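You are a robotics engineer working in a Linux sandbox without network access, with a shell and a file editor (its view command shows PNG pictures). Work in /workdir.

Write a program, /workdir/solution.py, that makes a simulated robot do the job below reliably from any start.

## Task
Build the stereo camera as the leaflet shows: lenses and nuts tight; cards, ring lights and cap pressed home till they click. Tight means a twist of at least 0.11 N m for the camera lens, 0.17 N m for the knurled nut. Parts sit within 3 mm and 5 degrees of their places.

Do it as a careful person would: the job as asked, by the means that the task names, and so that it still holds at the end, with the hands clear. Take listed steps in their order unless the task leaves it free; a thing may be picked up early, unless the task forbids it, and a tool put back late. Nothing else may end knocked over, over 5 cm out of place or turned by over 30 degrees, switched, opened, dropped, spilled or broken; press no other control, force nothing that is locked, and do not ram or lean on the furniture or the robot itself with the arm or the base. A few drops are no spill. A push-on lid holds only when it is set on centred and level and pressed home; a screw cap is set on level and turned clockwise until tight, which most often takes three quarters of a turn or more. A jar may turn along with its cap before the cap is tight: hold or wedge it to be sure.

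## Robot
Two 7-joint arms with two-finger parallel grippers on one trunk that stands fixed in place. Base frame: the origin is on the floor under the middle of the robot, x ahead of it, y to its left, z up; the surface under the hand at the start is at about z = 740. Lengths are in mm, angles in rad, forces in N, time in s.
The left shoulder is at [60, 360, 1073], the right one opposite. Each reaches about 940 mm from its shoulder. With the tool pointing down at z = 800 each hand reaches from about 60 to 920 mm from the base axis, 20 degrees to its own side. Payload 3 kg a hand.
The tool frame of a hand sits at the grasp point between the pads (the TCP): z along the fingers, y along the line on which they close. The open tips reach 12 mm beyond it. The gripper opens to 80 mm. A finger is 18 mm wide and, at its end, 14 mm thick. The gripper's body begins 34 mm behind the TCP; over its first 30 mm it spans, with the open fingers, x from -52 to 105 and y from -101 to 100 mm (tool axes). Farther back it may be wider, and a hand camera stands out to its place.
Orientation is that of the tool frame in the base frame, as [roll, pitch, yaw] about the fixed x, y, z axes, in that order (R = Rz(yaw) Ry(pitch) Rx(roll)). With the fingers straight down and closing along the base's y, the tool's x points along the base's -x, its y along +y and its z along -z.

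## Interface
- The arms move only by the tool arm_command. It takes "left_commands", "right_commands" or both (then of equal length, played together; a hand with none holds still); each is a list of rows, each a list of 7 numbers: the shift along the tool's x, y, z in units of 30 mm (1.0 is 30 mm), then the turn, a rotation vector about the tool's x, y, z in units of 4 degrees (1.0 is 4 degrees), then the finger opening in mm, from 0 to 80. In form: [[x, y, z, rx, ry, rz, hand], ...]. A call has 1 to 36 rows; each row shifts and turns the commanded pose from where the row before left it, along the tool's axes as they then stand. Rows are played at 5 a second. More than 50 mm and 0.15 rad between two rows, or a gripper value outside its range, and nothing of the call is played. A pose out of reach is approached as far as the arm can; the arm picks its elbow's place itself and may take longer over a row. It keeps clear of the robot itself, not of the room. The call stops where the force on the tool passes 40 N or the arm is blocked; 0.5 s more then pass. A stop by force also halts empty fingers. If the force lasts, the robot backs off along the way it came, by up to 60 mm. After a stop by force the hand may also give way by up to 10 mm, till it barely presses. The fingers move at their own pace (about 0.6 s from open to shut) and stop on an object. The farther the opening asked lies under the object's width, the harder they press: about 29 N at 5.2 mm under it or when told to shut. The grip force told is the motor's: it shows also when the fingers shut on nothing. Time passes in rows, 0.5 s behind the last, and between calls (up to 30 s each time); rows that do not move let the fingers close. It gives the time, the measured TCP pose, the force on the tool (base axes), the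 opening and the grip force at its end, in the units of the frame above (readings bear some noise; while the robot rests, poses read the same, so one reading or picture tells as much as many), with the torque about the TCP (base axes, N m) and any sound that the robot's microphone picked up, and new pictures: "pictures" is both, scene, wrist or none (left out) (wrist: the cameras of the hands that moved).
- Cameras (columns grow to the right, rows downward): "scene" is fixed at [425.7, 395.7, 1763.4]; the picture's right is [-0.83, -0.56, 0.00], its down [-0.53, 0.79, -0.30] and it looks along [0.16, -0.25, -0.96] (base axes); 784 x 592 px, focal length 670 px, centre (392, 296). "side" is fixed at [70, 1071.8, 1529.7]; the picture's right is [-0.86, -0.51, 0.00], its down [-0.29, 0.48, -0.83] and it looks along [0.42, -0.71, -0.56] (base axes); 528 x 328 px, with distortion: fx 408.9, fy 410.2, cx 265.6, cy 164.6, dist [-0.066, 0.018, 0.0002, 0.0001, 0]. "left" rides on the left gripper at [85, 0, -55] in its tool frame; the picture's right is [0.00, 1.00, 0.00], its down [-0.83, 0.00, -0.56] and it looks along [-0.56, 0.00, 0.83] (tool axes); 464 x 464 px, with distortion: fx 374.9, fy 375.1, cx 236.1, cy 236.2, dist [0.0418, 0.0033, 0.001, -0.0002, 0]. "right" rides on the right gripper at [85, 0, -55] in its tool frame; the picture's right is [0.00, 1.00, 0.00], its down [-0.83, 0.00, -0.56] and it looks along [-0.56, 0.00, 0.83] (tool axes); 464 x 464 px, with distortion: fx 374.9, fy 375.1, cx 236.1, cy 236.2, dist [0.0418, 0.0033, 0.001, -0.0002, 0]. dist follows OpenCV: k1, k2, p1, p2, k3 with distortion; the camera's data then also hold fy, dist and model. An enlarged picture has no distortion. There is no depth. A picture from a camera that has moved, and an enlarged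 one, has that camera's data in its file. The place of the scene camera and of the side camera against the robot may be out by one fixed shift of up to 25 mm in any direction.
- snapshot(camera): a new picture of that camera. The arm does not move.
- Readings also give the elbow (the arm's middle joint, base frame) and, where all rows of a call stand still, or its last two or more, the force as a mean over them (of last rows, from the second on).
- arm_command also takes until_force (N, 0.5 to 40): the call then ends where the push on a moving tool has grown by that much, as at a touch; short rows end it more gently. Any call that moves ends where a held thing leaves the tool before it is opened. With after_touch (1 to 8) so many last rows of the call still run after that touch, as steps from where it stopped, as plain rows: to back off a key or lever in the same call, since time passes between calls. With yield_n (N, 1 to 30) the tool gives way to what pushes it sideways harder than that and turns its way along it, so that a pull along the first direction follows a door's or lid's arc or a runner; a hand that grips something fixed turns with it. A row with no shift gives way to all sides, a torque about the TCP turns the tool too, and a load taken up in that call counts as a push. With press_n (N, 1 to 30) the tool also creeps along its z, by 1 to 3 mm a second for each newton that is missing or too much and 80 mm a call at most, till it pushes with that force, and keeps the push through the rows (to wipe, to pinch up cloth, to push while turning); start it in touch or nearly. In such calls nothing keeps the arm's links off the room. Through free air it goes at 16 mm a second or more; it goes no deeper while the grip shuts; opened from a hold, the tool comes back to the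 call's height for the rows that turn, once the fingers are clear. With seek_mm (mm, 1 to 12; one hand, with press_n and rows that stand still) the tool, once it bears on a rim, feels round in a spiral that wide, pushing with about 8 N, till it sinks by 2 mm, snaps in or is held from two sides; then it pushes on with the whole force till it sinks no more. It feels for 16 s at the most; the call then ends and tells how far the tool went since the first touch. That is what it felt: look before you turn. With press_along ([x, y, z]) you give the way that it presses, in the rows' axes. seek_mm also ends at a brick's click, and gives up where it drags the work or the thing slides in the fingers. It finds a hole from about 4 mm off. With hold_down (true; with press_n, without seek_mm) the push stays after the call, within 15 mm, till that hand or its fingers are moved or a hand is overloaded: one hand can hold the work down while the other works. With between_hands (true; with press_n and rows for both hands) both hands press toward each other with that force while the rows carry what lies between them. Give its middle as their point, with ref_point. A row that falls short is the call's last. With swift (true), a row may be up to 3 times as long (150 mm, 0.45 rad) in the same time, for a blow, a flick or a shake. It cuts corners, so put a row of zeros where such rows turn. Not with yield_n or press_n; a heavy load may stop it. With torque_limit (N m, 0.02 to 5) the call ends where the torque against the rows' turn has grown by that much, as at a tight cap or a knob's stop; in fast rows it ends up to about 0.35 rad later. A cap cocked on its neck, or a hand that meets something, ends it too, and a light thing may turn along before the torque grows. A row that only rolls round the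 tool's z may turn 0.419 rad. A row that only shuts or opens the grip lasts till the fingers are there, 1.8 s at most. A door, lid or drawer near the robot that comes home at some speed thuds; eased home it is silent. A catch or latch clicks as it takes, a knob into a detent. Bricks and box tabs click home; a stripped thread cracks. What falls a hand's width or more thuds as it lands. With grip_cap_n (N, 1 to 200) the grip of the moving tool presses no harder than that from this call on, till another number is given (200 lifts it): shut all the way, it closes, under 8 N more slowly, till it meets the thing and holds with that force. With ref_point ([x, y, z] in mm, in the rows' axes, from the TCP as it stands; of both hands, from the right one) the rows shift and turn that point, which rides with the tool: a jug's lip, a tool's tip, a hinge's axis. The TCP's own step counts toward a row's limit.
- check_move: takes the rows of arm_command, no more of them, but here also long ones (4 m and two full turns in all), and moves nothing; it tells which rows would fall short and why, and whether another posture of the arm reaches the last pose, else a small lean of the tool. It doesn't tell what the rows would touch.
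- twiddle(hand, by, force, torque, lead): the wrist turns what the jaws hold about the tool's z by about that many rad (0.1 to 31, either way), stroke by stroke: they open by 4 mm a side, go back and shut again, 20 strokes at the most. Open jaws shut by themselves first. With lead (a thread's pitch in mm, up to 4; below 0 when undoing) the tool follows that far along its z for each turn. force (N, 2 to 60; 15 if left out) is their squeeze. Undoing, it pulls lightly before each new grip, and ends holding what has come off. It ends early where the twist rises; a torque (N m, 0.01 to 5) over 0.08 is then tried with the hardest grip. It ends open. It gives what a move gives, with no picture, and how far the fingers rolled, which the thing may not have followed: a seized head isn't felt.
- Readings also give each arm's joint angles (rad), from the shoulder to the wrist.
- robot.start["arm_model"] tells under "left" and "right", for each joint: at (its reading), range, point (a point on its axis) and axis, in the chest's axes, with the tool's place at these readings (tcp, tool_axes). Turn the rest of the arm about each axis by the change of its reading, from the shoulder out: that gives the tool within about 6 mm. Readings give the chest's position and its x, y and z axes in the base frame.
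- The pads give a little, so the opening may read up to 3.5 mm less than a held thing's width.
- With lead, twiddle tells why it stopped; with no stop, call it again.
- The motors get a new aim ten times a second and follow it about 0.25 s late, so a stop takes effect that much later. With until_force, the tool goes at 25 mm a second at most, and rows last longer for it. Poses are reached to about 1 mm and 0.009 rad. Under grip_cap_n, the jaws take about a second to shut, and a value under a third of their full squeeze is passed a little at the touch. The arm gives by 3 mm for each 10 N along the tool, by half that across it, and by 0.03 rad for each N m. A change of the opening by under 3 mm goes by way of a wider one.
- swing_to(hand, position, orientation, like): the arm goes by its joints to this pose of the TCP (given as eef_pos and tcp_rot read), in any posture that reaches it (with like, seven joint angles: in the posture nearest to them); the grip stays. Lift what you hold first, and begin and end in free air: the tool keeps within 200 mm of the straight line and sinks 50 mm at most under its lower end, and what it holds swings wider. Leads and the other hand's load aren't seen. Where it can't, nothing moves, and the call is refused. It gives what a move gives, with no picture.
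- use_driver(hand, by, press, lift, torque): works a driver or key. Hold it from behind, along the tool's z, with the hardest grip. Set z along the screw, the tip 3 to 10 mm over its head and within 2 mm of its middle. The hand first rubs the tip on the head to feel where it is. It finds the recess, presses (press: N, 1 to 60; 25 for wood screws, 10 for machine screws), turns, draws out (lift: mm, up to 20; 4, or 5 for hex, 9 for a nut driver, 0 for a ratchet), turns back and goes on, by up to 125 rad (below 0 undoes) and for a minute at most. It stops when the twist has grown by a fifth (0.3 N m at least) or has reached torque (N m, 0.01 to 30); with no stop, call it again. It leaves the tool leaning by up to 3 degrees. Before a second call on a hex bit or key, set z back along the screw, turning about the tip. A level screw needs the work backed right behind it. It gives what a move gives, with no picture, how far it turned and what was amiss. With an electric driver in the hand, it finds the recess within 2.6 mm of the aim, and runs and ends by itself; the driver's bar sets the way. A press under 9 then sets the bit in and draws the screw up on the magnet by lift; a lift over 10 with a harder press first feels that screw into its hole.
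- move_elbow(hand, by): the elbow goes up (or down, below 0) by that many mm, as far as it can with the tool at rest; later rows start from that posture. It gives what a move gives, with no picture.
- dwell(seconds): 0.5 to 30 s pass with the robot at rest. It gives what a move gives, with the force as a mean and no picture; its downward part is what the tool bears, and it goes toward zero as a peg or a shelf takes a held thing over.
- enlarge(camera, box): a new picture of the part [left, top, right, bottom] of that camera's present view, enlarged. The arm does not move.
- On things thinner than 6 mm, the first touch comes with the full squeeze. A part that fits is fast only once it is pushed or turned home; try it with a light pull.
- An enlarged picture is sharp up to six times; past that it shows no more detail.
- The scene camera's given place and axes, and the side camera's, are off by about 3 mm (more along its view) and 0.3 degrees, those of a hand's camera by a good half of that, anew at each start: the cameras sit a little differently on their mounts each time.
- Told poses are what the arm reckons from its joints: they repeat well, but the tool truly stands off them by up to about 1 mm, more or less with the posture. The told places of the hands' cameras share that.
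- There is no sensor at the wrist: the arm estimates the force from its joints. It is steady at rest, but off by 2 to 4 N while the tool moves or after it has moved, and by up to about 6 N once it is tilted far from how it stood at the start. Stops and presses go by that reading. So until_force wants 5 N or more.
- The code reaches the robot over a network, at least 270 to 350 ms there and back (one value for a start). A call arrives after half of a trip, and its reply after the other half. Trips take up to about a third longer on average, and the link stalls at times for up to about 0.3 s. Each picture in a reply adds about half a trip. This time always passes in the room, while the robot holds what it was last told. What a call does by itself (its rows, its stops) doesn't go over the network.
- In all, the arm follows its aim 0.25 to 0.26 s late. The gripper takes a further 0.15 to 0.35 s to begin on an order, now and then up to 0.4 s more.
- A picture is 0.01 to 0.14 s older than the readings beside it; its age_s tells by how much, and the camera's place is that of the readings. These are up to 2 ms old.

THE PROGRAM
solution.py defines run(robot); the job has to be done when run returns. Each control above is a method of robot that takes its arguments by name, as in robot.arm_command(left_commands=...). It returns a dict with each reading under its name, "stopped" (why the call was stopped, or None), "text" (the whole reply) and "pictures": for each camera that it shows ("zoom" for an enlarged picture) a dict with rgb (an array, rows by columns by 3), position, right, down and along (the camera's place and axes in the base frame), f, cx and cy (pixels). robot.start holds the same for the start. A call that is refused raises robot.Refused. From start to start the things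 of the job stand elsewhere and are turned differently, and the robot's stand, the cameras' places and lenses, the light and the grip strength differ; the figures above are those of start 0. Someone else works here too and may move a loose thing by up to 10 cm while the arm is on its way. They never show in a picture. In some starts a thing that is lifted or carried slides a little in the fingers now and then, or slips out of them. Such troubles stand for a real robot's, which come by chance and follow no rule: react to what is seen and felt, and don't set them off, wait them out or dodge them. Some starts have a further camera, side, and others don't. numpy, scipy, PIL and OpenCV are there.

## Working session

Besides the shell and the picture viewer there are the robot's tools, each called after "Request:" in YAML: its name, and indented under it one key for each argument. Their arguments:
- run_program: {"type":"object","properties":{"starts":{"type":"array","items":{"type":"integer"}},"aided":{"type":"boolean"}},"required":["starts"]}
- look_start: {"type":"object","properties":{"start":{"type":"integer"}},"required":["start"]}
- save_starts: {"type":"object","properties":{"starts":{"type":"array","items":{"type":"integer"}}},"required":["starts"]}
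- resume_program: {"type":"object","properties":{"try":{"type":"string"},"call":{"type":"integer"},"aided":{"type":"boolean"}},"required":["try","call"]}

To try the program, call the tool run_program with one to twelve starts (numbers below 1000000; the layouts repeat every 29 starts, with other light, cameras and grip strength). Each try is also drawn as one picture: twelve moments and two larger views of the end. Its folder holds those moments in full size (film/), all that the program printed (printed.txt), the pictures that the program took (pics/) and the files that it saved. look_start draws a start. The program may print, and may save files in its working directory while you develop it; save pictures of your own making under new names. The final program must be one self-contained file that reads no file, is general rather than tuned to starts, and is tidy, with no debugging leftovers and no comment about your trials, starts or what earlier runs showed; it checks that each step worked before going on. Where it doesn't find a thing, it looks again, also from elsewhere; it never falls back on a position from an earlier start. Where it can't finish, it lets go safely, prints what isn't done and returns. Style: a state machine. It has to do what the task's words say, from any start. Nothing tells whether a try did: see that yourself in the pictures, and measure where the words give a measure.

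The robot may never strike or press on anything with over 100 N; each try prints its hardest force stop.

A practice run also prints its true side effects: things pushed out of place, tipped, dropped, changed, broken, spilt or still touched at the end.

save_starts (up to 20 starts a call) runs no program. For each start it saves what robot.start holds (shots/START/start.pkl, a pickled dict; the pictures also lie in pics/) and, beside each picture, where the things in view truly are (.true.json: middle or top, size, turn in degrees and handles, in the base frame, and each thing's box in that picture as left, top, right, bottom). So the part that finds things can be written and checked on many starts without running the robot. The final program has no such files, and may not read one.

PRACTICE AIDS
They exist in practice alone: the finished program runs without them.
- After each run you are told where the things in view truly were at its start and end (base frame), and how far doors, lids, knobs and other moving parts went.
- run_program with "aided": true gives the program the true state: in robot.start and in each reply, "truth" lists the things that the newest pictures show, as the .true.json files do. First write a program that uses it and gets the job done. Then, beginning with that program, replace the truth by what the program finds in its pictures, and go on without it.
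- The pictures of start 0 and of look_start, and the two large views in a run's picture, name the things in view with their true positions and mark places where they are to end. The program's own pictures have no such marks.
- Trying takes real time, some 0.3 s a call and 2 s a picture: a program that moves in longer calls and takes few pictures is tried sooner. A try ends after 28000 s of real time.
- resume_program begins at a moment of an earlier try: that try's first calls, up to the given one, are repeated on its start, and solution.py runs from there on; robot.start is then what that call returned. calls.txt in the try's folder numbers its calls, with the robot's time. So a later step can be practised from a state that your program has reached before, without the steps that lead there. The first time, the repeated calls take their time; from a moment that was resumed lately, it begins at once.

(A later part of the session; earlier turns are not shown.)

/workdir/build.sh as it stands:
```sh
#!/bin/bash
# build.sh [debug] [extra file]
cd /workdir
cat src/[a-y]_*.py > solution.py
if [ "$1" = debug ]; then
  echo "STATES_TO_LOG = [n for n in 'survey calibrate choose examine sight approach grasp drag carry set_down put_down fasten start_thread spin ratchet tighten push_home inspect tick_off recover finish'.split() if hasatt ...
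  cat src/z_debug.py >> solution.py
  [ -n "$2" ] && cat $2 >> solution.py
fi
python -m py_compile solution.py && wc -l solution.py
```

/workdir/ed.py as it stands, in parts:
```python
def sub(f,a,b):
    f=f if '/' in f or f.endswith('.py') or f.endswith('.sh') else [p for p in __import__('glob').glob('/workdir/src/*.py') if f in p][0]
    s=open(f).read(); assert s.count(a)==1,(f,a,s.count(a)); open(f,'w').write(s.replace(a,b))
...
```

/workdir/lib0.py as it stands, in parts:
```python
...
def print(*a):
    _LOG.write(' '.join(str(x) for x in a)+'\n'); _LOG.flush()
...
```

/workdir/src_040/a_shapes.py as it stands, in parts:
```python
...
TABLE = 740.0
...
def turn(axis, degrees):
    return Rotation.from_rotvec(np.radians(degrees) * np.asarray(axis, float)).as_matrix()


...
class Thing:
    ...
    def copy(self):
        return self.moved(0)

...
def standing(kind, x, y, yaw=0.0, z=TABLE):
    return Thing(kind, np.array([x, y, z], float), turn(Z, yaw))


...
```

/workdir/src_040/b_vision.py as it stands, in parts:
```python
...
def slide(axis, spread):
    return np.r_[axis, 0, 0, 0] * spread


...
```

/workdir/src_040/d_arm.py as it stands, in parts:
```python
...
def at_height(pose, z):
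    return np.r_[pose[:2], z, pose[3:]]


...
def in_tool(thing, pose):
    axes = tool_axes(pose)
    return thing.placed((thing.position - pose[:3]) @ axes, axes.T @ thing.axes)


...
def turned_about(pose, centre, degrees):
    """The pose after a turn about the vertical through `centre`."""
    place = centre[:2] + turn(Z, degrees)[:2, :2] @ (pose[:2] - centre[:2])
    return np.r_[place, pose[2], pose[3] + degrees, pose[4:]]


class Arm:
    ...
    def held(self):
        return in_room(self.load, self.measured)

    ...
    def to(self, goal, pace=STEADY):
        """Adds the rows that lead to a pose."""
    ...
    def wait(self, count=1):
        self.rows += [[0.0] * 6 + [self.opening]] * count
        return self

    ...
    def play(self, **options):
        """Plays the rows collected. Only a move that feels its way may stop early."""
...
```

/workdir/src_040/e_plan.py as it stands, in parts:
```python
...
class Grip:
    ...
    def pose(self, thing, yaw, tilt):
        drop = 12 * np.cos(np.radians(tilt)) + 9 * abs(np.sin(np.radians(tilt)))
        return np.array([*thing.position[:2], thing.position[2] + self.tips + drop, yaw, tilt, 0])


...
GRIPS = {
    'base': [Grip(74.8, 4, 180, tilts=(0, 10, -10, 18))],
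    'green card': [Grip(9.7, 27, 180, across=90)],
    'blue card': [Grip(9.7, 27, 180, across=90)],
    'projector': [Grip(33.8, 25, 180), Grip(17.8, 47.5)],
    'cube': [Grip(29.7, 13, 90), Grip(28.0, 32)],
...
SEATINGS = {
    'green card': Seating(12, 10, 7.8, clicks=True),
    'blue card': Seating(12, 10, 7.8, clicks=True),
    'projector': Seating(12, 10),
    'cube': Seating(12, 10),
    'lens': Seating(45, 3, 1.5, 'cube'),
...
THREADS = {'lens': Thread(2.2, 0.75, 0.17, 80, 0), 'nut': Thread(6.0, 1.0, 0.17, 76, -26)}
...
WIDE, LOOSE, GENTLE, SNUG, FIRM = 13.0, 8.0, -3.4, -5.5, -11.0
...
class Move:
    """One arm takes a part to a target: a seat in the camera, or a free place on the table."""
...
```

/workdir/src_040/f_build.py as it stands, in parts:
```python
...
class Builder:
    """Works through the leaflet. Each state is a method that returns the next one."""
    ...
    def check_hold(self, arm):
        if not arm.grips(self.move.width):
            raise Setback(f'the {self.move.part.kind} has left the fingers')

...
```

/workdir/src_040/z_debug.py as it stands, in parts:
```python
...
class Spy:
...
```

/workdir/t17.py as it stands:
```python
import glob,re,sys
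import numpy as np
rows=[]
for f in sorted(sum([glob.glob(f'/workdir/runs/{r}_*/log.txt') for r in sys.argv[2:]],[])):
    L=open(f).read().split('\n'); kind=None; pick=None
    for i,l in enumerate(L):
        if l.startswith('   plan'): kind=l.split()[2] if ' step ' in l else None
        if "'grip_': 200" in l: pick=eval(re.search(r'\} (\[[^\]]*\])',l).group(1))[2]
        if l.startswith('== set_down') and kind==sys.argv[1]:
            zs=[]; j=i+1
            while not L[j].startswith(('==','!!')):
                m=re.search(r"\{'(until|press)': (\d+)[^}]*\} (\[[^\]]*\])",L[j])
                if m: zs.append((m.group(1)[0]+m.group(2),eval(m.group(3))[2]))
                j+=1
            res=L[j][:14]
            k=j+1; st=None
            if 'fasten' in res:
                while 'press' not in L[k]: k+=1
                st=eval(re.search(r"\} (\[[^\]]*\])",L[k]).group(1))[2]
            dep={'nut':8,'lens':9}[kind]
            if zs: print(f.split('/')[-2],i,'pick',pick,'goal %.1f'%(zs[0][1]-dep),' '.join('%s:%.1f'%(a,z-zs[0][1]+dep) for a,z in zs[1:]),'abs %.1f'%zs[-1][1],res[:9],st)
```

```bash
cd /workdir; python t17.py nut 037 038 039 040 2>&1 | awk '{print $1,$(NF-3),$(NF-2),$(NF-1),$NF, $0}' | cut -c1-200 | awk '{ $1="";$2="";$3="";$4="";$5=""; print}' | tail -110
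```

```text
     037_start119 412 pick 756.8 goal 780.0 u6:-0.4 abs 779.6 == fasten 779.1
     037_start119 498 pick 757.0 goal 779.6 u6:0.3 abs 779.9 == fasten 779.5
     037_start120 404 pick 757.1 goal 779.6 u6:0.2 abs 779.8 == fasten 779.7
     037_start120 498 pick 758.1 goal 781.0 u6:0.3 abs 781.3 == fasten 782.7
     037_start120 627 pick 756.6 goal 779.3 u6:1.0 abs 780.3 == fasten 779.1
     037_start121 528 pick 757.0 goal 779.8 u6:-0.1 abs 779.7 == fasten 779.5
     037_start121 592 pick 757.0 goal 781.3 u6:-1.1 abs 780.2 == fasten 780.0
     037_start122 560 pick 757.2 goal 779.9 u6:0.0 abs 779.9 == fasten 779.6
     037_start122 624 pick 757.9 goal 781.7 u6:-1.0 abs 780.7 == fasten 780.7
     037_start123 425 pick 757.6 goal 781.9 u6:-1.2 abs 780.7 == fasten 780.5
     037_start123 516 pick 757.5 goal 780.8 u6:2.0 u12:-0.5 abs 780.3 == fasten 780.3
     037_start124 375 pick 757.2 goal 779.4 u6:3.0 u12:0.8 abs 780.2 == fasten 781.4
     037_start124 440 pick 757.7 goal 780.8 u6:-0.4 abs 780.4 == fasten 780.2
     037_start125 448 pick 756.4 goal 779.0 u6:0.4 abs 779.4 == fasten 779.1
     037_start125 537 pick 757.0 goal 779.8 u6:-0.2 abs 779.6 == fasten 779.4
     037_start126 462 pick 756.5 goal 780.1 u6:-1.1 abs 779.0 == fasten 778.6
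     037_start126 522 pick 756.6 goal 780.6 u6:-0.3 abs 780.3 == fasten 780.2
     037_start127 457 pick 756.9 goal 780.3 u6:-0.6 abs 779.7 == fasten 779.3
     037_start127 528 pick 756.7 goal 779.4 u6:0.1 abs 779.5 == fasten 779.4
     037_start128 597 pick 757.0 goal 779.3 u6:0.6 abs 779.9 == fasten 779.6
     037_start128 664 pick 756.8 goal 780.0 u6:-0.6 abs 779.4 == fasten 779.4
     037_start129 462 pick 757.0 goal 780.3 u6:1.5 u12:1.5 p3:-0.3 abs 780.0 == fasten 779.7
     037_start129 530 pick 756.9 goal 780.4 u6:-0.6 abs 779.8 == fasten 779.8
     037_start130 404 pick 756.2 goal 778.6 u6:0.3 abs 778.9 == fasten 778.6
     037_start130 470 pick 757.7 goal 780.5 u6:-0.1 abs 780.4 == fasten 780.2
     038_start131 481 pick 756.9 goal 779.3 u6:0.3 abs 779.6 == fasten 779.3
     038_start131 547 pick 757.1 goal 780.0 u6:-0.2 abs 779.8 == fasten 779.9
     038_start132 516 pick 756.8 goal 779.6 u6:0.0 abs 779.6 == fasten 779.3
     038_start132 592 pick 757.5 goal 780.8 u6:-0.2 abs 780.6 == fasten 780.3
     038_start133 451 pick 756.9 goal 779.1 u6:0.8 abs 779.9 == fasten 779.7
     038_start133 541 pick 757.4 goal 781.5 u6:0.2 u12:-1.3 abs 780.2 == fasten 779.9
     038_start134 692 pick 757.1 goal 780.2 u6:-0.5 abs 779.7 == fasten 779.5
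     038_start134 781 pick 756.5 goal 779.0 u6:1.5 abs 780.5 == fasten 780.3
     038_start135 401 pick 757.5 goal 780.9 u6:-0.4 abs 780.5 == fasten 780.2
     038_start135 496 pick 757.1 goal 780.4 u6:-0.5 abs 779.9 == fasten 779.6
     038_start136 497 pick 758.3 goal 781.8 u6:0.6 abs 782.4 == fasten 780.7
     038_start136 561 pick 756.5 goal 779.3 u6:0.2 abs 779.5 == fasten 779.2
     038_start137 447 pick 757.9 goal 780.8 u6:0.0 abs 780.8 == fasten 780.5
     038_start137 536 pick 756.6 goal 778.7 u6:0.4 abs 779.1 == fasten 778.9
     038_start138 468 pick 757.0 goal 779.6 u6:0.3 abs 779.9 == fasten 779.4
     038_start138 532 pick 757.9 goal 781.3 u6:-0.8 abs 780.5 == fasten 780.2
     038_start139 424 pick 757.8 goal 780.2 u6:0.4 abs 780.6 == fasten 780.4
     038_start139 513 pick 756.8 goal 779.9 u6:-0.3 abs 779.6 == fasten 779.4
     038_start140 424 pick 758.4 goal 781.4 u6:-0.3 abs 781.1 == fasten 780.6
     038_start140 517 pick 756.9 goal 779.9 u6:-1.2 abs 778.7 == fasten 778.5
     038_start141 401 pick 757.0 goal 780.0 u6:-0.5 abs 779.5 == fasten 779.5
     038_start141 494 pick 756.7 goal 779.1 u6:0.6 abs 779.7 == fasten 779.4
     038_start142 397 pick 756.8 goal 779.4 u6:-0.1 abs 779.3 == fasten 779.1
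     038_start142 486 pick 755.8 goal 778.3 u6:0.4 abs 778.7 == fasten 778.4
     039_start143 780 pick 756.6 goal 778.6 u6:0.9 abs 779.5 == fasten 779.1
     039_start143 846 pick 758.0 goal 779.8 u6:1.4 abs 781.2 == fasten 780.9
     039_start144 374 pick 757.4 goal 781.2 u6:-1.0 abs 780.2 == fasten 780.0
     039_start144 520 pick 757.2 goal 780.1 u6:0.0 abs 780.1 == fasten 779.6
     039_start146 508 pick 756.7 goal 779.2 u6:0.4 abs 779.6 == fasten 779.2
     039_start146 599 pick 757.5 goal 781.1 u6:-0.8 abs 780.3 == fasten 780.1
     039_start147 421 pick 757.9 goal 780.8 u6:-0.1 abs 780.7 == fasten 780.5
     039_start148 399 pick 757.1 goal 780.1 u6:0.0 abs 780.1 == fasten 779.9
     039_start148 506 pick 757.1 goal 779.1 u6:0.5 abs 779.6 == fasten 779.7
     039_start149 440 pick 757.4 goal 781.1 u6:-0.9 abs 780.2 == fasten 780.1
     039_start149 529 pick 756.9 goal 780.5 u6:-0.7 abs 779.8 == fasten 780.0
     039_start150 538 pick 757.0 goal 779.9 u6:0.0 abs 779.9 == fasten 779.8
     039_start150 602 pick 756.8 goal 779.6 u6:0.0 abs 779.6 == fasten 779.3
     039_start151 819 pick 756.9 goal 779.7 u6:0.2 abs 779.9 == fasten 779.7
     039_start151 912 pick 756.5 goal 780.1 u6:-0.8 abs 779.3 == fasten 779.2
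     039_start152 423 pick 756.6 goal 780.3 u6:-1.3 abs 779.0 == fasten 778.8
     039_start152 514 pick 757.5 goal 781.5 u6:-1.2 abs 780.3 == fasten 780.0
     039_start153 448 pick 756.9 goal 780.2 u6:-0.4 abs 779.8 == fasten 779.6
     039_start153 513 pick 756.7 goal 780.3 u6:-1.1 abs 779.2 == fasten 779.1
     039_start154 451 pick 756.2 goal 779.2 u6:-0.3 abs 778.9 == fasten 778.6
     039_start154 540 pick 757.5 goal 780.6 u6:-0.3 abs 780.3 == fasten 780.2
     039_start167 608 pick 756.4 goal 778.7 u6:0.5 abs 779.2 == fasten 778.9
     039_start167 672 pick 756.8 goal 778.9 u6:0.8 abs 779.7 == fasten 779.5
     040_start155 413 pick 757.4 goal 781.1 u6:1.0 u12:1.0 p3:-0.9 abs 780.2 == fasten 779.9
     040_start155 482 pick 757.2 goal 780.8 u6:-1.0 abs 779.8 == fasten 779.5
     040_start157 441 pick 756.6 goal 778.6 u6:2.2 abs 780.8 == fasten 780.9
     040_start157 838 pick 757.0 goal 780.0 u6:0.0 abs 780.0 == fasten 779.8
     040_start158 464 pick 757.5 goal 780.7 u6:-0.2 abs 780.5 == fasten 780.3
     040_start158 529 pick 757.0 goal 780.0 u6:-0.9 abs 779.1 == fasten 778.9
     040_start159 489 pick 757.1 goal 779.2 u6:0.7 abs 779.9 == fasten 779.7
     040_start159 556 pick 756.1 goal 779.2 u6:-0.3 abs 778.9 == fasten 778.6
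     040_start160 410 pick 756.4 goal 778.7 u6:0.7 abs 779.4 == fasten 778.9
     040_start160 476 pick 757.6 goal 780.5 u6:0.2 abs 780.7 == fasten 780.5
     040_start161 616 pick 757.7 goal 781.1 u6:1.5 u12:-0.6 abs 780.5 == fasten 780.1
     040_start161 687 pick 756.9 goal 779.5 u6:0.2 abs 779.7 == fasten 779.7
     040_start162 533 pick 757.3 goal 780.0 u6:1.9 u12:1.9 p3:-0.1 abs 779.9 == fasten 779.8
     040_start162 651 pick 757.5 goal 780.0 u6:0.3 abs 780.3 == fasten 780.0
     040_start163 497 pick 756.8 goal 780.2 u6:-0.8 abs 779.4 == fasten 779.1
     040_start163 571 pick 756.4 goal 779.2 u6:-0.6 abs 778.6 == fasten 778.7
     040_start164 435 pick 756.2 goal 778.9 u6:-0.4 abs 778.5 == fasten 778.6
     040_start164 531 pick 757.6 goal 781.3 u6:0.9 u12:0.9 p3:-1.2 abs 780.1 == fasten 779.6
     040_start165 551 pick 756.6 goal 779.7 u6:-0.4 abs 779.3 == fasten 779.1
     040_start165 617 pick 756.3 goal 779.0 u6:-0.6 abs 778.4 == fasten 778.7
     040_start166 409 pick 757.2 goal 780.7 u6:-1.4 abs 779.3 == fasten 779.3
     040_start166 498 pick 756.3 goal 779.0 u6:0.3 abs 779.3 == fasten 779.3
```

```bash
cd /workdir; grep -n -E "^(!!|== start_thread|== ratchet)" runs/040_start157/log.txt | head; cat seg.sh; grep -n -A14 "THREADS" src/e_plan.py | head -60
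```

```text
285:== start_thread 244.1 5
332:== start_thread 357.9 6
448:== start_thread 525.3 8
451:== ratchet 530.5 8
453:!! ratchet Setback the nut has left the fingers 
489:!! examine Setback the nut is not where it was thought to be 
522:!! examine Setback the nut is not where it was thought to be 
595:!! examine Setback the nut is not where it was thought to be 
630:!! examine Setback the nut is not where it was thought to be 
664:!! examine Setback the nut is not where it was thought to be 
#!/bin/bash
# seg.sh run from to [width] [q]
if [ -n "$5" ]; then Q='s/XXXX//'; else Q='s/ q \[[^]]*\]//'; fi
sed -n "$2,$3p" runs/$1/log.txt | grep -v "fit best_fit" | sed -E "$Q; s/; the commanded pose.*//; s/ \((left|right) hand\)//; s/, /,/g; s/^ +/ /" | cut -c1-${4:-200}
67:THREADS = {'lens': Thread(2.2, 0.75, 0.17, 80, 0), 'nut': Thread(6.0, 1.0, 0.17, 76, -26)}
68-
69-# The opening asked for, less a part's width. A part that slips from a gentle hold is not shot away.
70-WIDE, LOOSE, GENTLE, SNUG, FIRM = 13.0, 8.0, -3.4, -5.5, -11.0
71-
72-MOST_RETRIES = 3                # with a part in hand, before it is taken back
73-
74-# The leaflet's steps: each part, and its place along the base.
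75-STEPS = [('green card', -37.5), ('blue card', 37.5), ('projector', 0), ('cube', -75), ('cube', 75),
76-         ('lens', -75), ('lens', 75), ('hood', 0), ('nut', -140), ('nut', 140), ('filter', -75),
77-         ('filter', 75), ('ring light', -75), ('ring light', 75), ('cap', 0)]
78-
79-
80-def skin(solids, step):
81-    """Points spread over the faces of some blocks."""
--
153:    play, lean, offset = (THREADS[seat.kind].travel, 15, 5) if seat.kind in THREADS else (0, 5, 3)
154-    off = part.position - seat.position
155-    return (part.kind == seat.kind and part.lean < lean and np.linalg.norm(off[:2]) < offset
156-            and -3 < off[2] < SEATINGS[seat.kind].entered + play
157-            and abs(wrap(part.yaw - seat.yaw, SYMMETRY.get(seat.kind, 1))) < 6)
158-
159-
160-@dataclass(eq=False)
161-class Move:
162-    """One arm takes a part to a target: a seat in the camera, or a free place on the table."""
163-    arm: Arm
164-    width: float
165-    part: Thing
166-    pick: np.ndarray
167-    target: Thing
--
333:        thread = THREADS.get(thing.kind) if purpose == 'seat' else None
334-        stroke = thread.stroke if thread else 0
335-        yaws = thing.yaw + grip.across + stroke / 2 + np.arange(-720, 720, grip.period)
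336-        yaws = yaws[np.abs(yaws - arm.bearing(thing.position) - np.mean(arm.twist_range)) < 185]
337-        poses = np.array([grip.pose(thing, yaw, tilt) for yaw in yaws
338-                          for tilt in ([thread.tilt] if thread else grip.tilts)])
339-        opening = grip.width + (WIDE if purpose == 'pick' else LOOSE)
340-        costs = np.max([self.strain(arm, screwed(poses, back), opening, ground, purpose)
341-                        for back in np.linspace(0, stroke, 1 + int(stroke / 15))], axis=0)
342-        best, symmetry = {}, min(SYMMETRY.get(thing.kind, 1), 180)
343-        for cost, pose in zip(costs, poses):
344-            lie = (pose[4], round(pose[3] - thing.yaw) % symmetry)
345-            if cost < best.get(lie, (np.inf,))[0]:
346-                best[lie] = (cost, pose)
347-        return best
```

```bash
cd /workdir; ./seg.sh 040_start157 425 455 260; echo; ./seg.sh 037_start120 490 520 260; sed -n 1,72p src/e_plan.py
```

```text
== grasp 507.7 8
 . 187 510.2 l 4  [692.7,349.9,775.3] F [0.0,-1.4,0.4] Tz -0.04 w 36.8 0.0 
 . 188 512.1 l 5 {'until': 10} [692.3,350.1,757.1] F [0.5,0.2,-0.9] Tz -0.08 w 36.8 0.1 
 . 189 513.5 l 2 {'grip_': 200} [692.4,350.1,756.6] F [-1.0,0.1,-0.2] Tz -0.11 w 24.3 14.0 
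== carry 513.5 8
 . 190 516.8 l 12  [573.2,280.7,865.7] F [-0.7,-1.2,-0.5] Tz -0.01 w 24.3 13.8 
 look 46 [573.2,280.7,865.7,-40.0,-26.07,-0.18]
 fit locate_assembly base 9 score 0.86 n 377 moved [0.01,-0.0,-0.0] [0.0,0.0,0.01] at [603.05,142.3,740.0] -78.1 
 fit locate_stud stud 1 score 0.84 n 25 moved [-0.85,1.26,0.0] [0.0,0.0,0.0] at [573.26,280.54,757.0] -78.1 
== set_down 516.8 8
 . 192 520.3 l 4  [571.9,280.9,805.0] F [-0.5,0.7,-0.9] Tz -0.16 w 24.3 14.0 
 . 193 521.5 l 1  [571.9,281.2,805.0] F [-0.5,0.7,-0.9] Tz -0.16 w 24.0 26.9 
 . 194 523.1 l 4 {'until': 9} [573.0,281.2,786.6] F [-0.2,-1.0,0.3] Tz -0.11 w 24.0 27.3 
 . 195 525.3 l 8 {'until': 6} [571.8,281.3,780.8] F [-0.7,0.0,1.5] Tz -0.1 w 24.0 26.9 ["stopped in row 7: force
== fasten 525.3 8
== start_thread 525.3 8
 . 196 528.5 l 12 {'press': 4} [572.7,281.9,780.9] F [-0.9,-2.2,7.0] Tz -0.07 w 24.0 27.9 
 . 197 530.5 l 2  [571.9,280.9,778.7] F [0.2,-1.0,-0.3] Tz 0.07 w 32.0 0.1 
== ratchet 530.5 8
 . 198 539.9 l 33  [571.5,281.3,778.5] F [0.1,-2.0,0.1] Tz 0.03 w 21.1 0.1 ['heard: thud,thud,thud,thud']
!! ratchet Setback the nut has left the fingers 
== recover 539.9 8
 . 199 542.8 l 8  [571.4,281.6,858.6] F [1.1,-1.7,-1.4] Tz -0.1 w 29.1 0.0 

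 fit locate_assembly base 10 score 0.64 n 401 moved [-0.15,0.24,-0.55] [0.0,0.0,-0.01] at [679.13,54.85,739.45] -90.3 
 fit locate_stud stud 1 score 1.00 n 25 moved [-0.07,-1.61,0.0] [0.0,0.0,0.0] at [678.4,-86.76,756.45] -90.3 
 STALE
== set_down 695.0 9
 . 235 698.1 r 4  [678.4,-86.4,808.2] F [-0.6,0.2,1.0] Tz 0.03 w 24.4 11.8 
 . 236 699.4 r 1  [678.3,-86.8,807.8] F [-0.5,-0.4,1.1] Tz 0.0 w 24.1 27.4 
 . 237 701.1 r 4 {'until': 9} [678.5,-86.8,789.0] F [-1.2,-1.3,1.5] Tz 0.04 w 24.1 27.8 
 . 238 703.4 r 8 {'until': 6} [678.3,-87.4,781.3] F [-1.1,-0.6,1.6] Tz 0.0 w 24.1 28.0 ["stopped in row 7: force
 STALE
== fasten 703.4 9
 STALE
== start_thread 703.4 9
 . 239 706.7 r 12 {'press': 4} [677.5,-87.3,782.7] F [-1.6,-0.6,4.3] Tz -0.09 w 24.1 27.8 
 . 240 708.6 r 2  [678.0,-86.9,779.3] F [-0.7,0.8,2.4] Tz 0.03 w 32.1 0.0 
 STALE
== ratchet 708.6 9
 . 241 718.0 r 33  [678.1,-87.8,779.0] F [-1.2,-1.1,1.7] Tz 0.02 w 21.1 0.1 
!! ratchet Setback the nut has left the fingers 
== recover 718.0 9
 . 242 719.9 l 3  [418.7,570.3,1039.0] F [0.8,-2.0,0.3] Tz -0.06 w 39.9 0.1 
 . 243 722.8 r 8  [677.0,-87.4,857.6] F [-0.6,-0.4,0.3] Tz 0.03 w 29.1 0.1 
 STALE
== survey 722.8 9
 . 244 725.4 r 9  [418.9,-569.1,1038.9] F [0.0,-0.4,-0.7] Tz -0.06 w 29.1 0.1 
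 . 245 727.5 l 5  [620.2,479.8,1150.1] F [0.7,1.2,1.2] Tz -0.04 w 39.9 0.0 


# ---------------------------------------------------------------------------------------------
# Planning
# ---------------------------------------------------------------------------------------------

@dataclass(frozen=True)
class Grip:
    """A way to hold a part."""
    width: float                # between the pads
    tips: float                 # height of the fingertips above its foot
    period: float = 15          # the hand may be turned by any multiple of this
    across: float = 0           # yaw of the hand against the part
    tilts: tuple = (0, 10, -10, 18, -18, 26, -26, 33, -33)

    def pose(self, thing, yaw, tilt):
        drop = 12 * np.cos(np.radians(tilt)) + 9 * abs(np.sin(np.radians(tilt)))
        return np.array([*thing.position[:2], thing.position[2] + self.tips + drop, yaw, tilt, 0])


@dataclass(frozen=True)
class Seating:
    """How a kind of part goes into the camera."""
    height: float               # of its foot above the table once it is home
    depth: float                # how far above that it may first bear on a rim
    entered: float = 2.5        # within this of home, it has passed that rim
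    host: str = 'base'          # what it sits in
    clicks: bool = False


@dataclass(frozen=True)
class Thread:
    """How a part is screwed on."""
    travel: float
    pitch: float
    torque: float               # N m to tighten it with
    stroke: float               # degrees that the hand turns from where it sets the part on
    tilt: float


# The first grip seats a part. A second one, by a round top, only moves it about the table.
GRIPS = {
    'base': [Grip(74.8, 4, 180, tilts=(0, 10, -10, 18))],
    'green card': [Grip(9.7, 27, 180, across=90)],
    'blue card': [Grip(9.7, 27, 180, across=90)],
    'projector': [Grip(33.8, 25, 180), Grip(17.8, 47.5)],
    'cube': [Grip(29.7, 13, 90), Grip(28.0, 32)],
    'lens': [Grip(29.2, 20.5)],
    'hood': [Grip(53.8, 53, 180, tilts=(0, 10, 18)), Grip(21.8, 78.8)],
    'nut': [Grip(24.2, 2.5, 10)],
    'filter': [Grip(33.1, 6.5)],
    'ring light': [Grip(53.4, 3.5)],
    'cap': [Grip(29.0, 3)],
}
SEATINGS = {
    'green card': Seating(12, 10, 7.8, clicks=True),
    'blue card': Seating(12, 10, 7.8, clicks=True),
    'projector': Seating(12, 10),
    'cube': Seating(12, 10),
    'lens': Seating(45, 3, 1.5, 'cube'),
    'hood': Seating(12, 13),
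    'nut': Seating(17, 2, 1.2),
    'filter': Seating(90, 6, 2.5, 'hood'),
    'ring light': Seating(90, 6, 4, 'hood', clicks=True),
    'cap': Seating(90, 6, 4, 'hood', clicks=True),
}
THREADS = {'lens': Thread(2.2, 0.75, 0.17, 80, 0), 'nut': Thread(6.0, 1.0, 0.17, 76, -26)}

# The opening asked for, less a part's width. A part that slips from a gentle hold is not shot away.
WIDE, LOOSE, GENTLE, SNUG, FIRM = 13.0, 8.0, -3.4, -5.5, -11.0

MOST_RETRIES = 3                # with a part in hand, before it is taken back
```

```bash
cd /workdir; cat ed.py; python - <<'E'
from ed import sub
sub('f_build','''        move, arm = self.move, self.move.arm
        thread, start, centre = THREADS[move.part.kind], arm.pose, arm.held.position
        for index, angle in enumerate(np.linspace(0, thread.stroke, 7)[1:]):
            sway = slide([np.cos(2.2 * index), np.sin(2.2 * index), 0], 0.8 * (index < 5))
            arm.to(turned_about(start, centre, -angle) + sway, (5, 8))
        arm.play(press_n=4)
        self.check_hold(arm)
        move.target.position[:2]''','''        move, arm, kind = self.move, self.move.arm, self.move.part.kind
        thread, start, centre = THREADS[kind], arm.pose, arm.held.position
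        level = TABLE + SEATINGS[kind].height + thread.travel
        for is_last in (False, True):
            for index, angle in enumerate(np.linspace(0, thread.stroke, 7)[1:]):
                sway = slide([np.cos(2.2 * index), np.sin(2.2 * index), 0], 0.8 * (index < 5))
                arm.to(turned_about(start, centre, -angle) + sway, (5, 8))
            arm.play(press_n=4)
            self.check_hold(arm)
            if is_last or arm.held.position[2] - level < 0.6 * SEATINGS[kind].entered:
                break
            arm.to(at_height(start, arm.pose[2]), (5, 8))       # it still rides on the rim
            self.spiral(arm)
            start = at_height(start, arm.pose[2])
        move.target.position[:2]''')
sub('f_build','''        move.place = GRIPS[move.part.kind][0].pose(move.target, move.place[3], thread.tilt)
''','''        move.place = GRIPS[kind][0].pose(move.target, move.place[3], thread.tilt)
''')
sub('f_build','''        elif kind in THREADS:       # a harder push would drag the base
            for phase in np.linspace(0, np.pi, 30):
                radius = (2 + self.move.retries) * np.sin(phase)
                arm.to(centre + slide(turn(Z, 458 * phase) @ X, radius))
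            arm.wait(3).play(press_n=3)
        else:
            arm.wait(3).play(press_n=9, seek_mm=3)
''','''        elif kind in THREADS:
            self.spiral(arm)
        else:
            arm.wait(3).play(press_n=9, seek_mm=3)

    def spiral(self, arm):
        """Rubs the load round and round, so lightly that the base is not dragged along."""
        centre = arm.pose
        for phase in np.linspace(0, np.pi, 30):
            radius = (2 + self.move.retries) * np.sin(phase)
            arm.to(centre + slide(turn(Z, 458 * phase) @ X, radius))
        arm.wait(3).play(press_n=3)
''')
E
python t17.py lens 038 039 040 2>&1 | cut -c1-150 | awk '{p=$4; a=$NF; print $1, p, a, a-p}' | tr '\n' ';'
```

```text
def sub(f,a,b):
    f=f if '/' in f or f.endswith('.py') or f.endswith('.sh') else [p for p in __import__('glob').glob('/workdir/src/*.py') if f in p][0]
    s=open(f).read(); assert s.count(a)==1,(f,a,s.count(a)); open(f,'w').write(s.replace(a,b))
def between(f,a,b,new):
    f=[p for p in __import__('glob').glob('/workdir/src/*.py') if f in p][0]
    s=open(f).read(); i=s.index(a); j=s.index(b,i) if b else len(s); open(f,'w').write(s[:i]+new+s[j:])
038_start131 773.0 820.1 47.1;038_start131 772.7 820.1 47.4;038_start132 772.9 820.0 47.1;038_start132 772.6 820.0 47.4;038_start133 773.2 820.5 47.3;038_start133 772.9 820.1 47.2;038_start134 772.6 819.9 47.3;038_start134 772.3 819.7 47.4;038_start135 771.9 819.3 47.4;038_start135 773.6 820.9 47.3;038_start136 772.8 820.2 47.4;038_start136 771.8 819.0 47.2;038_start137 771.9 819.3 47.4;038_start137 772.5 819.8 47.3;038_start138 772.0 819.1 47.1;038_start138 772.1 819.4 47.3;038_start139 772.6 819.9 47.3;038_start139 772.9 820.2 47.3;038_start140 771.7 819.0 47.3;038_start140 773.0 820.5 47.5;038_start141 771.6 819.1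 47.5;038_start141 772.6 820.0 47.4;038_start142 772.8 820.2 47.4;038_start142 772.7 820.0 47.3;039_start143 772.3 819.5 47.2;039_start143 772.5 819.6 47.1;039_start144 772.7 819.8 47.1;039_start144 772.9 820.1 47.2;039_start146 771.9 819.4 47.5;039_start146 771.9 819.2 47.3;039_start147 772.0 819.3 47.3;039_start147 772.8 820.2 47.4;039_start148 772.2 819.7 47.5;039_start148 773.3 820.9 47.6;039_start149 772.5 819.6 47.1;039_start149 772.2 819.5 47.3;039_start150 772.1 820.2 48.1;039_start150 772.5 819.6 47.1;039_start151 773.3 820.8 47.5;039_start151 771.8 818.9 47.1;039_start152 772.3 819.6 47.3;039_start152 772.8 819.9 47.1;039_start153 771.3 818.8 47.5;039_start153 772.0 819.1 47.1;039_start154 772.4 819.7 47.3;039_start154 772.1 819.3 47.2;039_start167 773.1 820.4 47.3;039_start167 772.6 819.7 47.1;040_start155 772.4 819.1 46.7;040_start155 773.0 820.0 47;040_start157 772.1 819.5 47.4;040_start157 772.1 819.6 47.5;040_start158 772.0 819.8 47.8;040_start158 772.4 819.8 47.4;040_start159 771.7 819.0 47.3;040_start159 772.9 820.1 47.2;040_start160 772.8 820.1 47.3;040_start160 772.5 819.9 47.4;040_start161 772.4 819.8 47.4;040_start161 772.7 819.9 47.2;040_start162 772.4 819.5 47.1;040_start162 771.8 819.4 47.6;040_start163 773.0 820.2 47.2;040_start163 772.8 819.8 47;040_start164 772.0 819.3 47.3;040_start164 771.7 819.0 47.3;040_start165 772.6 820.0 47.4;040_start165 772.4 819.9 47.5;040_start166 773.3 820.9 47.6;040_start166 771.5 819.0 47.5;
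```

```bash
cd /workdir; sed -n 160,215p src/e_plan.py; cat src/z_debug.py; sed -n 190,200p runs/040_start157/calls.txt | cut -c1-220; sed -n 235,241p runs/037_start120/calls.txt | cut -c1-200; ls runs/040_start157
```

```text
@dataclass(eq=False)
class Move:
    """One arm takes a part to a target: a seat in the camera, or a free place on the table."""
    arm: Arm
    width: float
    part: Thing
    pick: np.ndarray
    target: Thing
    place: np.ndarray
    cost: float
    is_step: bool = False
    is_tumble: bool = False     # the part is put down as planned and left to settle
    is_resumed: bool = False    # the part is in its seat already
    is_drag: bool = False       # the whole camera slides along with the part
    retries: int = 0

    @property
    def squeeze(self):
        return FIRM if self.part.is_long or self.is_drag else SNUG if self.part.lean > 4 else GENTLE

    @property
    def is_on_the_spot(self):
        return self.is_tumble and np.linalg.norm((self.place - self.pick)[:2]) < 40

    def undone(self):
        """The move that takes the part back to where it came from."""
        return Move(self.arm, self.width, self.part, self.place, self.part, self.pick, 0,
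                    is_tumble=self.part.lean > 4, retries=MOST_RETRIES)


def cheapest(moves):
    return min(filter(None, moves), key=lambda move: move.cost, default=None)


# A part that lies on its side or upside down is taken with the hand tilted one way and put down
# with it tilted the other way. That turns it by a quarter, less a little that it falls by itself.

PICK_TILTS = (-38, -34, -30, -22, -12, 0, 12, 24, 36, 46, 51, 56, 62)
FALLS = (0, 4.5, 9)
RIMS = {'green card': 0, 'blue card': 0, 'projector': 5, 'cube': 11, 'lens': 7, 'nut': 5,
        'filter': 14, 'ring light': 24, 'cap': 12}      # how far from its axis both ends are solid


@dataclass
class Pinch:
    """Two opposite sides of a part that the pads can close on, as the part lies."""
    width: float
    closing: np.ndarray
    face: np.ndarray            # the direction of a face that lies between these sides
    touch: np.ndarray           # points, midway between the sides, where they can be touched
    centre: np.ndarray
    wall: tuple = (0, 0, 0)     # the direction of a face at the centre that bars the fingers


@dataclass
class Turning:


# ===== development hooks =====
import pickle, time, traceback
LOG = open('log.txt', 'w')
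CALLS = [0]
TRUTH = {}
NAME = {'camera base': 'base', 'camera cube': 'cube', 'pattern projector': 'projector', 'camera hood': 'hood', 'lens filter': 'filter', 'image card': 'green card', 'power card': 'blue card', 'camera lens': 'lens', 'knurled nut': 'nut', 'ring light': 'ring light', 'projector cap': 'cap'}
VIEWS = []
def log(*a):
    LOG.write(' '.join(str(np.round(x, 2).tolist()) if isinstance(x, (np.ndarray, float, np.floating)) else str(x) for x in a) + '\n'); LOG.flush()
class Spy:
    def __init__(s, r): s.r = r; s.start = r.start; s.Refused = r.Refused; s.last = r.start
    def __getattr__(s, name):
        def call(**k):
            out = getattr(s.r, name)(**k); CALLS[0] += 1
            if 't' in out: s.last = out
            if out.get('truth'): TRUTH['now'] = out['truth']
            if name == 'arm_command':
                h = 'left' if 'left_commands' in k else 'right'
                log('   .', CALLS[0], out['t'], h[0], len(k[h + '_commands']), {a[:5]: b for a, b in k.items() if 'comm' not in a and a not in ('swift', 'press_along')} or '', out[h + '_eef_pos'], 'F', out[h + '_wrist_force'], 'Tz', out[h + '_wrist_torque'][2], 'w', out[h + '_grip_width'], out[h + '_grip_force'], 'q', np.round(out[h + '_joint angles'], 1).tolist(),
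                    [l[:150].replace('the force on the tool changed by as much as was asked', 'force') for l in out['text'].split('\n') if l and not l.startswith(('left_', 'right_', 'chest', 't:', 'left joints', 'right joints'))] or '')
            if name == 'swing_to': log('   swing', CALLS[0], out['t'], k['hand'], out[k['hand'] + '_eef_pos'], out[k['hand'] + '_joint angles'], out['stopped'])
            if name == 'twiddle': log('   . twiddle', CALLS[0], out['t'], out['fingers rolled'], out['strokes'], out['stopped'], out[k['hand'] + '_eef_pos'])
            if name == 'check_move' and 'would fall short' in out['text']: log('   check', out['text'][:400])
            return out
        return call
def truth_near(thing):
    c = [t for t in TRUTH.get('now', []) if NAME.get(t['name']) == thing.kind]
    if not c: return ''
    t = min(c, key=lambda t: np.linalg.norm(np.array(t['centre']) - thing.middle))
    return 'truth %s yaw %s tilt %s foot %s' % (t['centre'], t['yaw'], t['tilt'], t['foot_top_z'][0])
_fit = fit
def fit(views, group, scene, ways, search=True, focus=None):
    p, a = group[0].position.copy(), group[0].axes.copy()
    r = _fit(views, group, scene, ways, search, focus)
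    import sys
    who = sys._getframe(1).f_code.co_name
    if who not in ('confirm', 'calibrate', 'settle'):
        g = group[0]
        log('      fit', who, g.kind, len(group), 'score %.2f n %d' % r, 'moved', g.position - p, Rotation.from_matrix(g.axes @ a.T).as_rotvec(degrees=True), 'at', g.position, round(g.yaw, 1), truth_near(g))
    return r
_identify, _likeliest = identify, likeliest_place
def identify(guess, *a):
    sure, t = _identify(guess, *a); log('   identify', t.kind, 'sure %.2f' % sure, t.middle, 'lean', round(t.lean), 'guess', guess.middle, truth_near(t)); return sure, t
def likeliest_place(kind, views, *a):
    merit, t = _likeliest(kind, views, *a); log('   likeliest', kind, len(views), 'merit %.2f' % merit, t.middle, truth_near(t)); return merit, t
_look = Arm.look
def look(s):
    v = _look(s); VIEWS.append((CALLS[0], s.side, v.rgb, v.focal, v.centre, v.eye.copy(), v.axes.copy(), s.measured, float(s.reading('grip_width')), TRUTH.get('now')))
    log('   look', len(VIEWS) - 1, s.measured)
    return v
Arm.look = look
def wrap_state(name):
    f = getattr(Builder, name)
    def g(s):
        log('==', name, s.robot.last['t'], len(s.mounted))
        t0 = time.process_time()
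        try: r = f(s)
        except Exception as e:
            if 'no way' in str(e): s.setbacks += 4
            log('!!', name, type(e).__name__, e, '' if isinstance(e, Setback) else traceback.format_exc()); raise
        if name == 'choose' and s.move and r.__name__ in ('sight', 'approach'):
            m = s.move; log('   plan', m.arm.side, m.part.kind, 'drag' if m.is_drag else 'resume' if m.is_resumed else 'step' if m.is_step else 'tumble' if m.is_tumble else 'relocate', m.width, m.pick, '->', m.place, 'cost', m.cost, 'cpu', time.process_time() - t0)
        if name == 'survey': log('   found', [(t.kind[:5] + '?!!'[t.certainty] * (t.certainty != 1), *t.position[:2].round().astype(int).tolist(), round(t.yaw)) for t in s.scene if t not in s.mounted], 'missing', s.missing)
        if name == 'calibrate': log('   mounts', *[np.r_[a.mount[:3], np.degrees(a.mount[3:])] for a in s.arms])
        if s.stale: log('   STALE')
        return r
    g.__name__ = name
    setattr(Builder, name, g)
for n in STATES_TO_LOG: wrap_state(n)
def run(robot):
    b = Builder(Spy(robot))
    try: b.run()
    finally:
        log('end', b.robot.last['t'], len(b.mounted))
        pickle.dump([(v[0], v[1], cv2.imencode('.png', v[2])[1]) + v[3:] for v in VIEWS], open('views.pkl', 'wb'))
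190 516.8 s arm_command
191 517.1 s enlarge
192 520.3 s arm_command
193 521.5 s arm_command
194 523.1 s arm_command
195 525.3 s arm_command
196 528.5 s arm_command
197 530.5 s arm_command
198 539.9 s arm_command
199 542.8 s arm_command
200 544.4 s arm_command
235 698.1 s arm_command
236 699.4 s arm_command
237 701.1 s arm_command
238 703.4 s arm_command
239 706.7 s arm_command
240 708.6 s arm_command
241 718.0 s arm_command
calls.txt
film
film.png
log.txt
pics
printed.txt
solution.py
views.pkl
```

```bash
cd /workdir; cat > x_nut.py <<'E'
def run(robot):
    b = Builder(Spy(robot))
    left = robot.start['left_grip_force'] > 10
    arm = b.arms[0 if left else 1]
    pickz, yaw = (756.6, -40) if left else (758.1, None)
    arm.opening = 24.2 + FIRM
    pose = arm.measured
    held = standing('nut', pose[0], pose[1], 0, pose[2] - pickz + TABLE)
    arm.load = in_tool(held, pose)
    target = standing('nut', pose[0], pose[1], 0, TABLE + 17)
    b.move = Move(arm, 24.2, standing('nut', 0, 0, 0, TABLE), pose, target, pose.copy(), 0, is_step=True)
    state = b.start_thread
    while state.__name__ != 'inspect':
        state = state()
    arm.play()
    print(open('log.txt').read()[:6000])
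E
./build.sh debug x_nut.py
```

```text
2561 solution.py
```

Request:
resume_program:
  try: "040_start157"
  call: 195

```text
start 157: the program crashed; ended at 553 s after 6 calls; force stops 0; side effects: none; picture: runs/041_start157/film.png
truly, at the start (base frame, mm): camera base middle [603.0, 144.0, 752.0], turned -78.0 degrees; camera cube middle [730.0, 557.0, 759.0], turned -139.0 degrees; camera cube middle [620.0, 529.0, 759.0], turned 55.0 degrees; pattern projector middle [790.0, 507.0, 771.0], turned -126.0 degrees; camera hood middle [737.0, 93.0, 782.0], turned -98.0 degrees; lens filter middle [601.0, -304.0, 747.0], turned 175.0 degrees; lens filter middle [837.0, 59.0, 747.0], turned -157.0 degrees; image card middle [725.0, 410.0, 769.0], turned -90.0 degrees; power card middle [725.0, 470.0, 769.0], turned -90.0 degrees; camera lens middle [699.0, -150.0, 755.0], turned -83.0 degrees; camera lens middle [748.0, -235.0, 755.0], turned -31.0 degrees; knurled nut middle [474.0, 140.0, 748.0], turned 129.0 degrees; ring light middle [792.0, -130.0, 749.0], turned -115.0 degrees; knurled nut middle [691.0, 351.0, 748.0], turned -178.0 degrees; ring light middle [511.0, -119.0, 749.0], turned 92.0 degrees; projector cap middle [484.0, 51.0, 747.0], turned 50.0 degrees
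truly, at the end (base frame, mm): camera base middle [602.0, 143.0, 752.0], turned -78.0 degrees; camera cube middle [618.0, 69.0, 771.0], turned -167.0 degrees; camera cube middle [587.0, 216.0, 771.0], turned 13.0 degrees; pattern projector middle [602.0, 143.0, 783.0], turned 102.0 degrees; camera hood middle [602.0, 143.0, 794.0], turned -78.0 degrees; lens filter middle [601.0, -304.0, 747.0], turned 175.0 degrees; lens filter middle [837.0, 59.0, 747.0], turned -157.0 degrees; image card middle [594.0, 180.0, 776.0], turned -78.0 degrees; power card middle [610.0, 106.0, 776.0], turned -78.0 degrees; camera lens middle [587.0, 216.0, 801.0], turned -13.0 degrees; camera lens middle [618.0, 69.0, 801.0], turned 39.0 degrees; knurled nut middle [474.0, 140.0, 748.0], turned 129.0 degrees; ring light middle [792.0, -130.0, 749.0], turned -115.0 degrees; knurled nut middle [572.0, 332.0, 748.0], turned -138.0 degrees; ring light middle [511.0, -119.0, 749.0], turned 92.0 degrees; projector cap middle [484.0, 51.0, 747.0], turned 50.0 degrees
Traceback (most recent call last):
  File "solution.py", line 2559, in run
    state = state()
  File "solution.py", line 2527, in g
    try: r = f(s)
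             ~^^^
  File "solution.py", line 2380, in ratchet
    self.check_hold(arm)
    ~~~~~~~~~~~~~~~^^^^^
  File "solution.py", line 2230, in check_hold
    raise Setback(f'the {self.move.part.kind} has left the fingers')
<run_path>.Setback: the nut has left the fingers
```

```bash
cd /workdir; ./seg.sh 041_start157 1 40 260
```

```text
== start_thread 525.3 0
 . 1 528.5 l 12 {'press': 4} [571.6,281.7,780.8] F [-0.1,-2.1,4.2] Tz -0.06 w 24.0 27.3 
 . 2 536.5 l 36 {'press': 3} [571.4,281.9,780.7] F [1.7,-1.1,3.3] Tz -0.09 w 24.0 27.2 
 . 3 538.7 l 7 {'press': 3} [571.2,281.7,780.7] F [0.7,1.0,3.1] Tz -0.11 w 24.0 27.1 
 . 4 541.9 l 12 {'press': 4} [571.3,282.0,780.7] F [0.2,0.0,3.1] Tz -0.09 w 24.0 26.9 
 . 5 543.9 l 2  [571.1,282.4,779.8] F [-0.8,-2.3,-0.1] Tz -0.04 w 32.0 0.1 
== ratchet 543.9 0
 . 6 552.9 l 33  [571.2,282.6,779.4] F [1.3,-1.1,-0.4] Tz -0.08 w 21.1 0.0 
!! ratchet Setback the nut has left the fingers 
```

View /workdir/runs/041_start157/film.png

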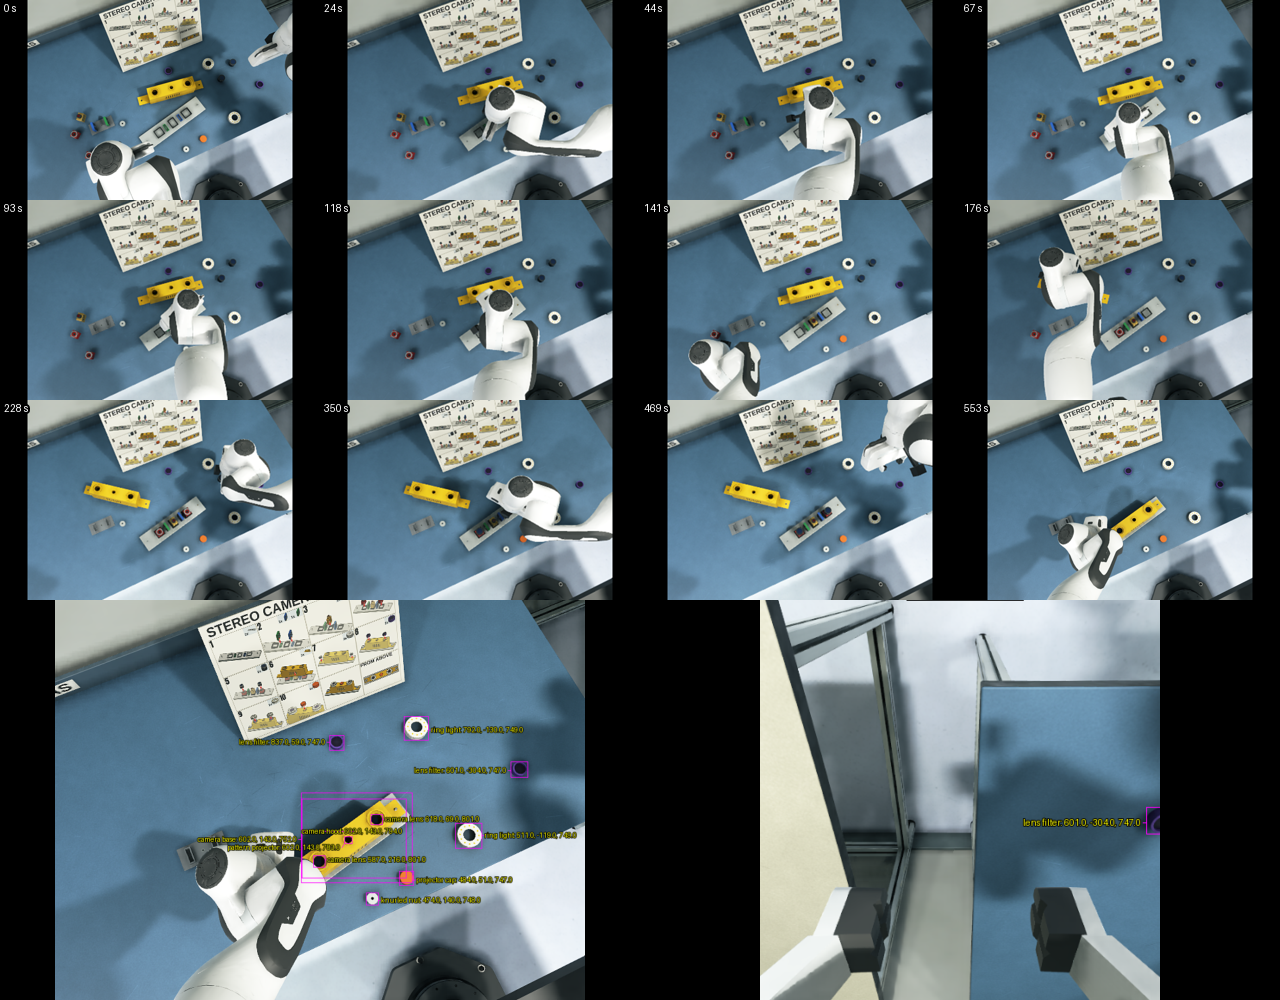

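```bash
cd /workdir; sed -n 412,442p runs/040_start157/log.txt | grep -E "fit|plan|look" | cut -c1-220; cat t24.py; python t24.py 040_start157 45 46; grep -n -A8 "'nut'" src/a_shapes.py | head -40; grep -n "stud" src/a_shapes.py
```

```text
   look 44 [602.3, 143.2, 912.4, -77.78, -0.23, 0.02]
      fit inspect hood 1 score 0.82 n 226 moved [0.55, 0.11, 0.25] [0.0, 0.0, 0.0] at [603.41, 143.19, 752.67] -78.3 
   plan left nut step 24.2 [690.2, 348.44, 757.23, -50.0, -26.0, 0.0] -> [574.37, 280.15, 774.65, -40.26, -26.0, 0.0] cost 8.55 cpu 0.34
   look 45 [689.3, 348.8, 846.6, -50.07, -26.01, 0.08]
      fit approach nut 1 score 0.89 n 72 moved [2.4, 1.89, 0.0] [0.0, 0.0, 0.0] at [692.6, 350.33, 740.0] 0.0 
   look 46 [573.2, 280.7, 865.7, -40.0, -26.07, -0.18]
      fit best_fit nut 1 score 0.41 n 53 moved [0.3, -0.33, 0.6] [-0.0, -0.0, -0.0] at [573.48, 280.31, 849.7] 10.0 
      fit best_fit nut 1 score 0.76 n 53 moved [1.03, -0.82, 1.01] [-0.16, -0.18, -0.0] at [574.21, 279.83, 850.11] 10.0 
      fit best_fit nut 1 score 0.78 n 52 moved [0.1, -0.15, 7.24] [0.06, 0.07, 0.0] at [573.28, 280.49, 850.34] 10.0 
      fit best_fit nut 1 score 0.76 n 53 moved [0.27, -0.27, 7.22] [0.07, 0.08, 0.0] at [573.45, 280.37, 850.32] 10.0 
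      fit best_fit nut 1 score 0.20 n 70 moved [-0.24, 0.11, -2.44] [0.41, 0.49, -0.0] at [572.94, 280.75, 831.66] 10.0 
      fit best_fit nut 1 score 0.20 n 70 moved [-0.59, 0.4, -2.45] [1.54, 1.82, 0.0] at [572.59, 281.05, 831.65] 10.0 
      fit best_fit base 9 score 0.86 n 377 moved [0.17, -0.78, 0.0] [0.0, 0.0, 0.18] at [603.03, 142.3, 740.0] -78.1 
      fit best_fit base 9 score 0.86 n 377 moved [0.19, -0.78, 0.0] [0.0, 0.0, 0.19] at [603.05, 142.3, 740.0] -78.1 
      fit locate_assembly base 9 score 0.86 n 377 moved [0.01, -0.0, -0.0] [0.0, 0.0, 0.01] at [603.05, 142.3, 740.0] -78.1 
      fit locate_stud stud 1 score 0.84 n 25 moved [-0.85, 1.26, 0.0] [0.0, 0.0, 0.0] at [573.26, 280.54, 757.0] -78.1 
from t12 import *
run=sys.argv[1]; V=views_of(run); ims=[]
for k in map(int,sys.argv[2:]):
    v=V[k]()[0]; im=v.rgb[:,:,::-1].copy(); cv2.putText(im,str(k),(4,18),0,.6,(0,255,255),2); ims.append(im)
while len(ims)%3: ims.append(0*ims[0])
cv2.imwrite('v/a.png',np.vstack([np.hstack(ims[i:i+3]) for i in range(0,len(ims),3)]))
167:    'nut': [tube('grey', 15.5, 0, 4), tube('grey', 24.4, 4, 16), tube('black', 6.5, -0.1, 16.1)],
168-    'filter': [tube('purple', 33.3, 0, 14.2, bore=26.5), tube('smoke', 26.5, 0.1, 14.1)],
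169-    'ring light': [tube('white', 54, 0, 17.8, bore=27.4), tube('black', 27.4, 17, 17.7),
170-                   tube('slate', 42.4, -0.1, 1)],
171-    'cap': [tube('orange', 29.6, 0, 14.9), tube('rust', 23, -0.1, 1)],
172-}
173-
174-
175-# How well it is known where and how a thing lies.
151:    'stud': [tube('grey', 6, 0, 7.5)],      # as much of it as stands above the hood's flange
```

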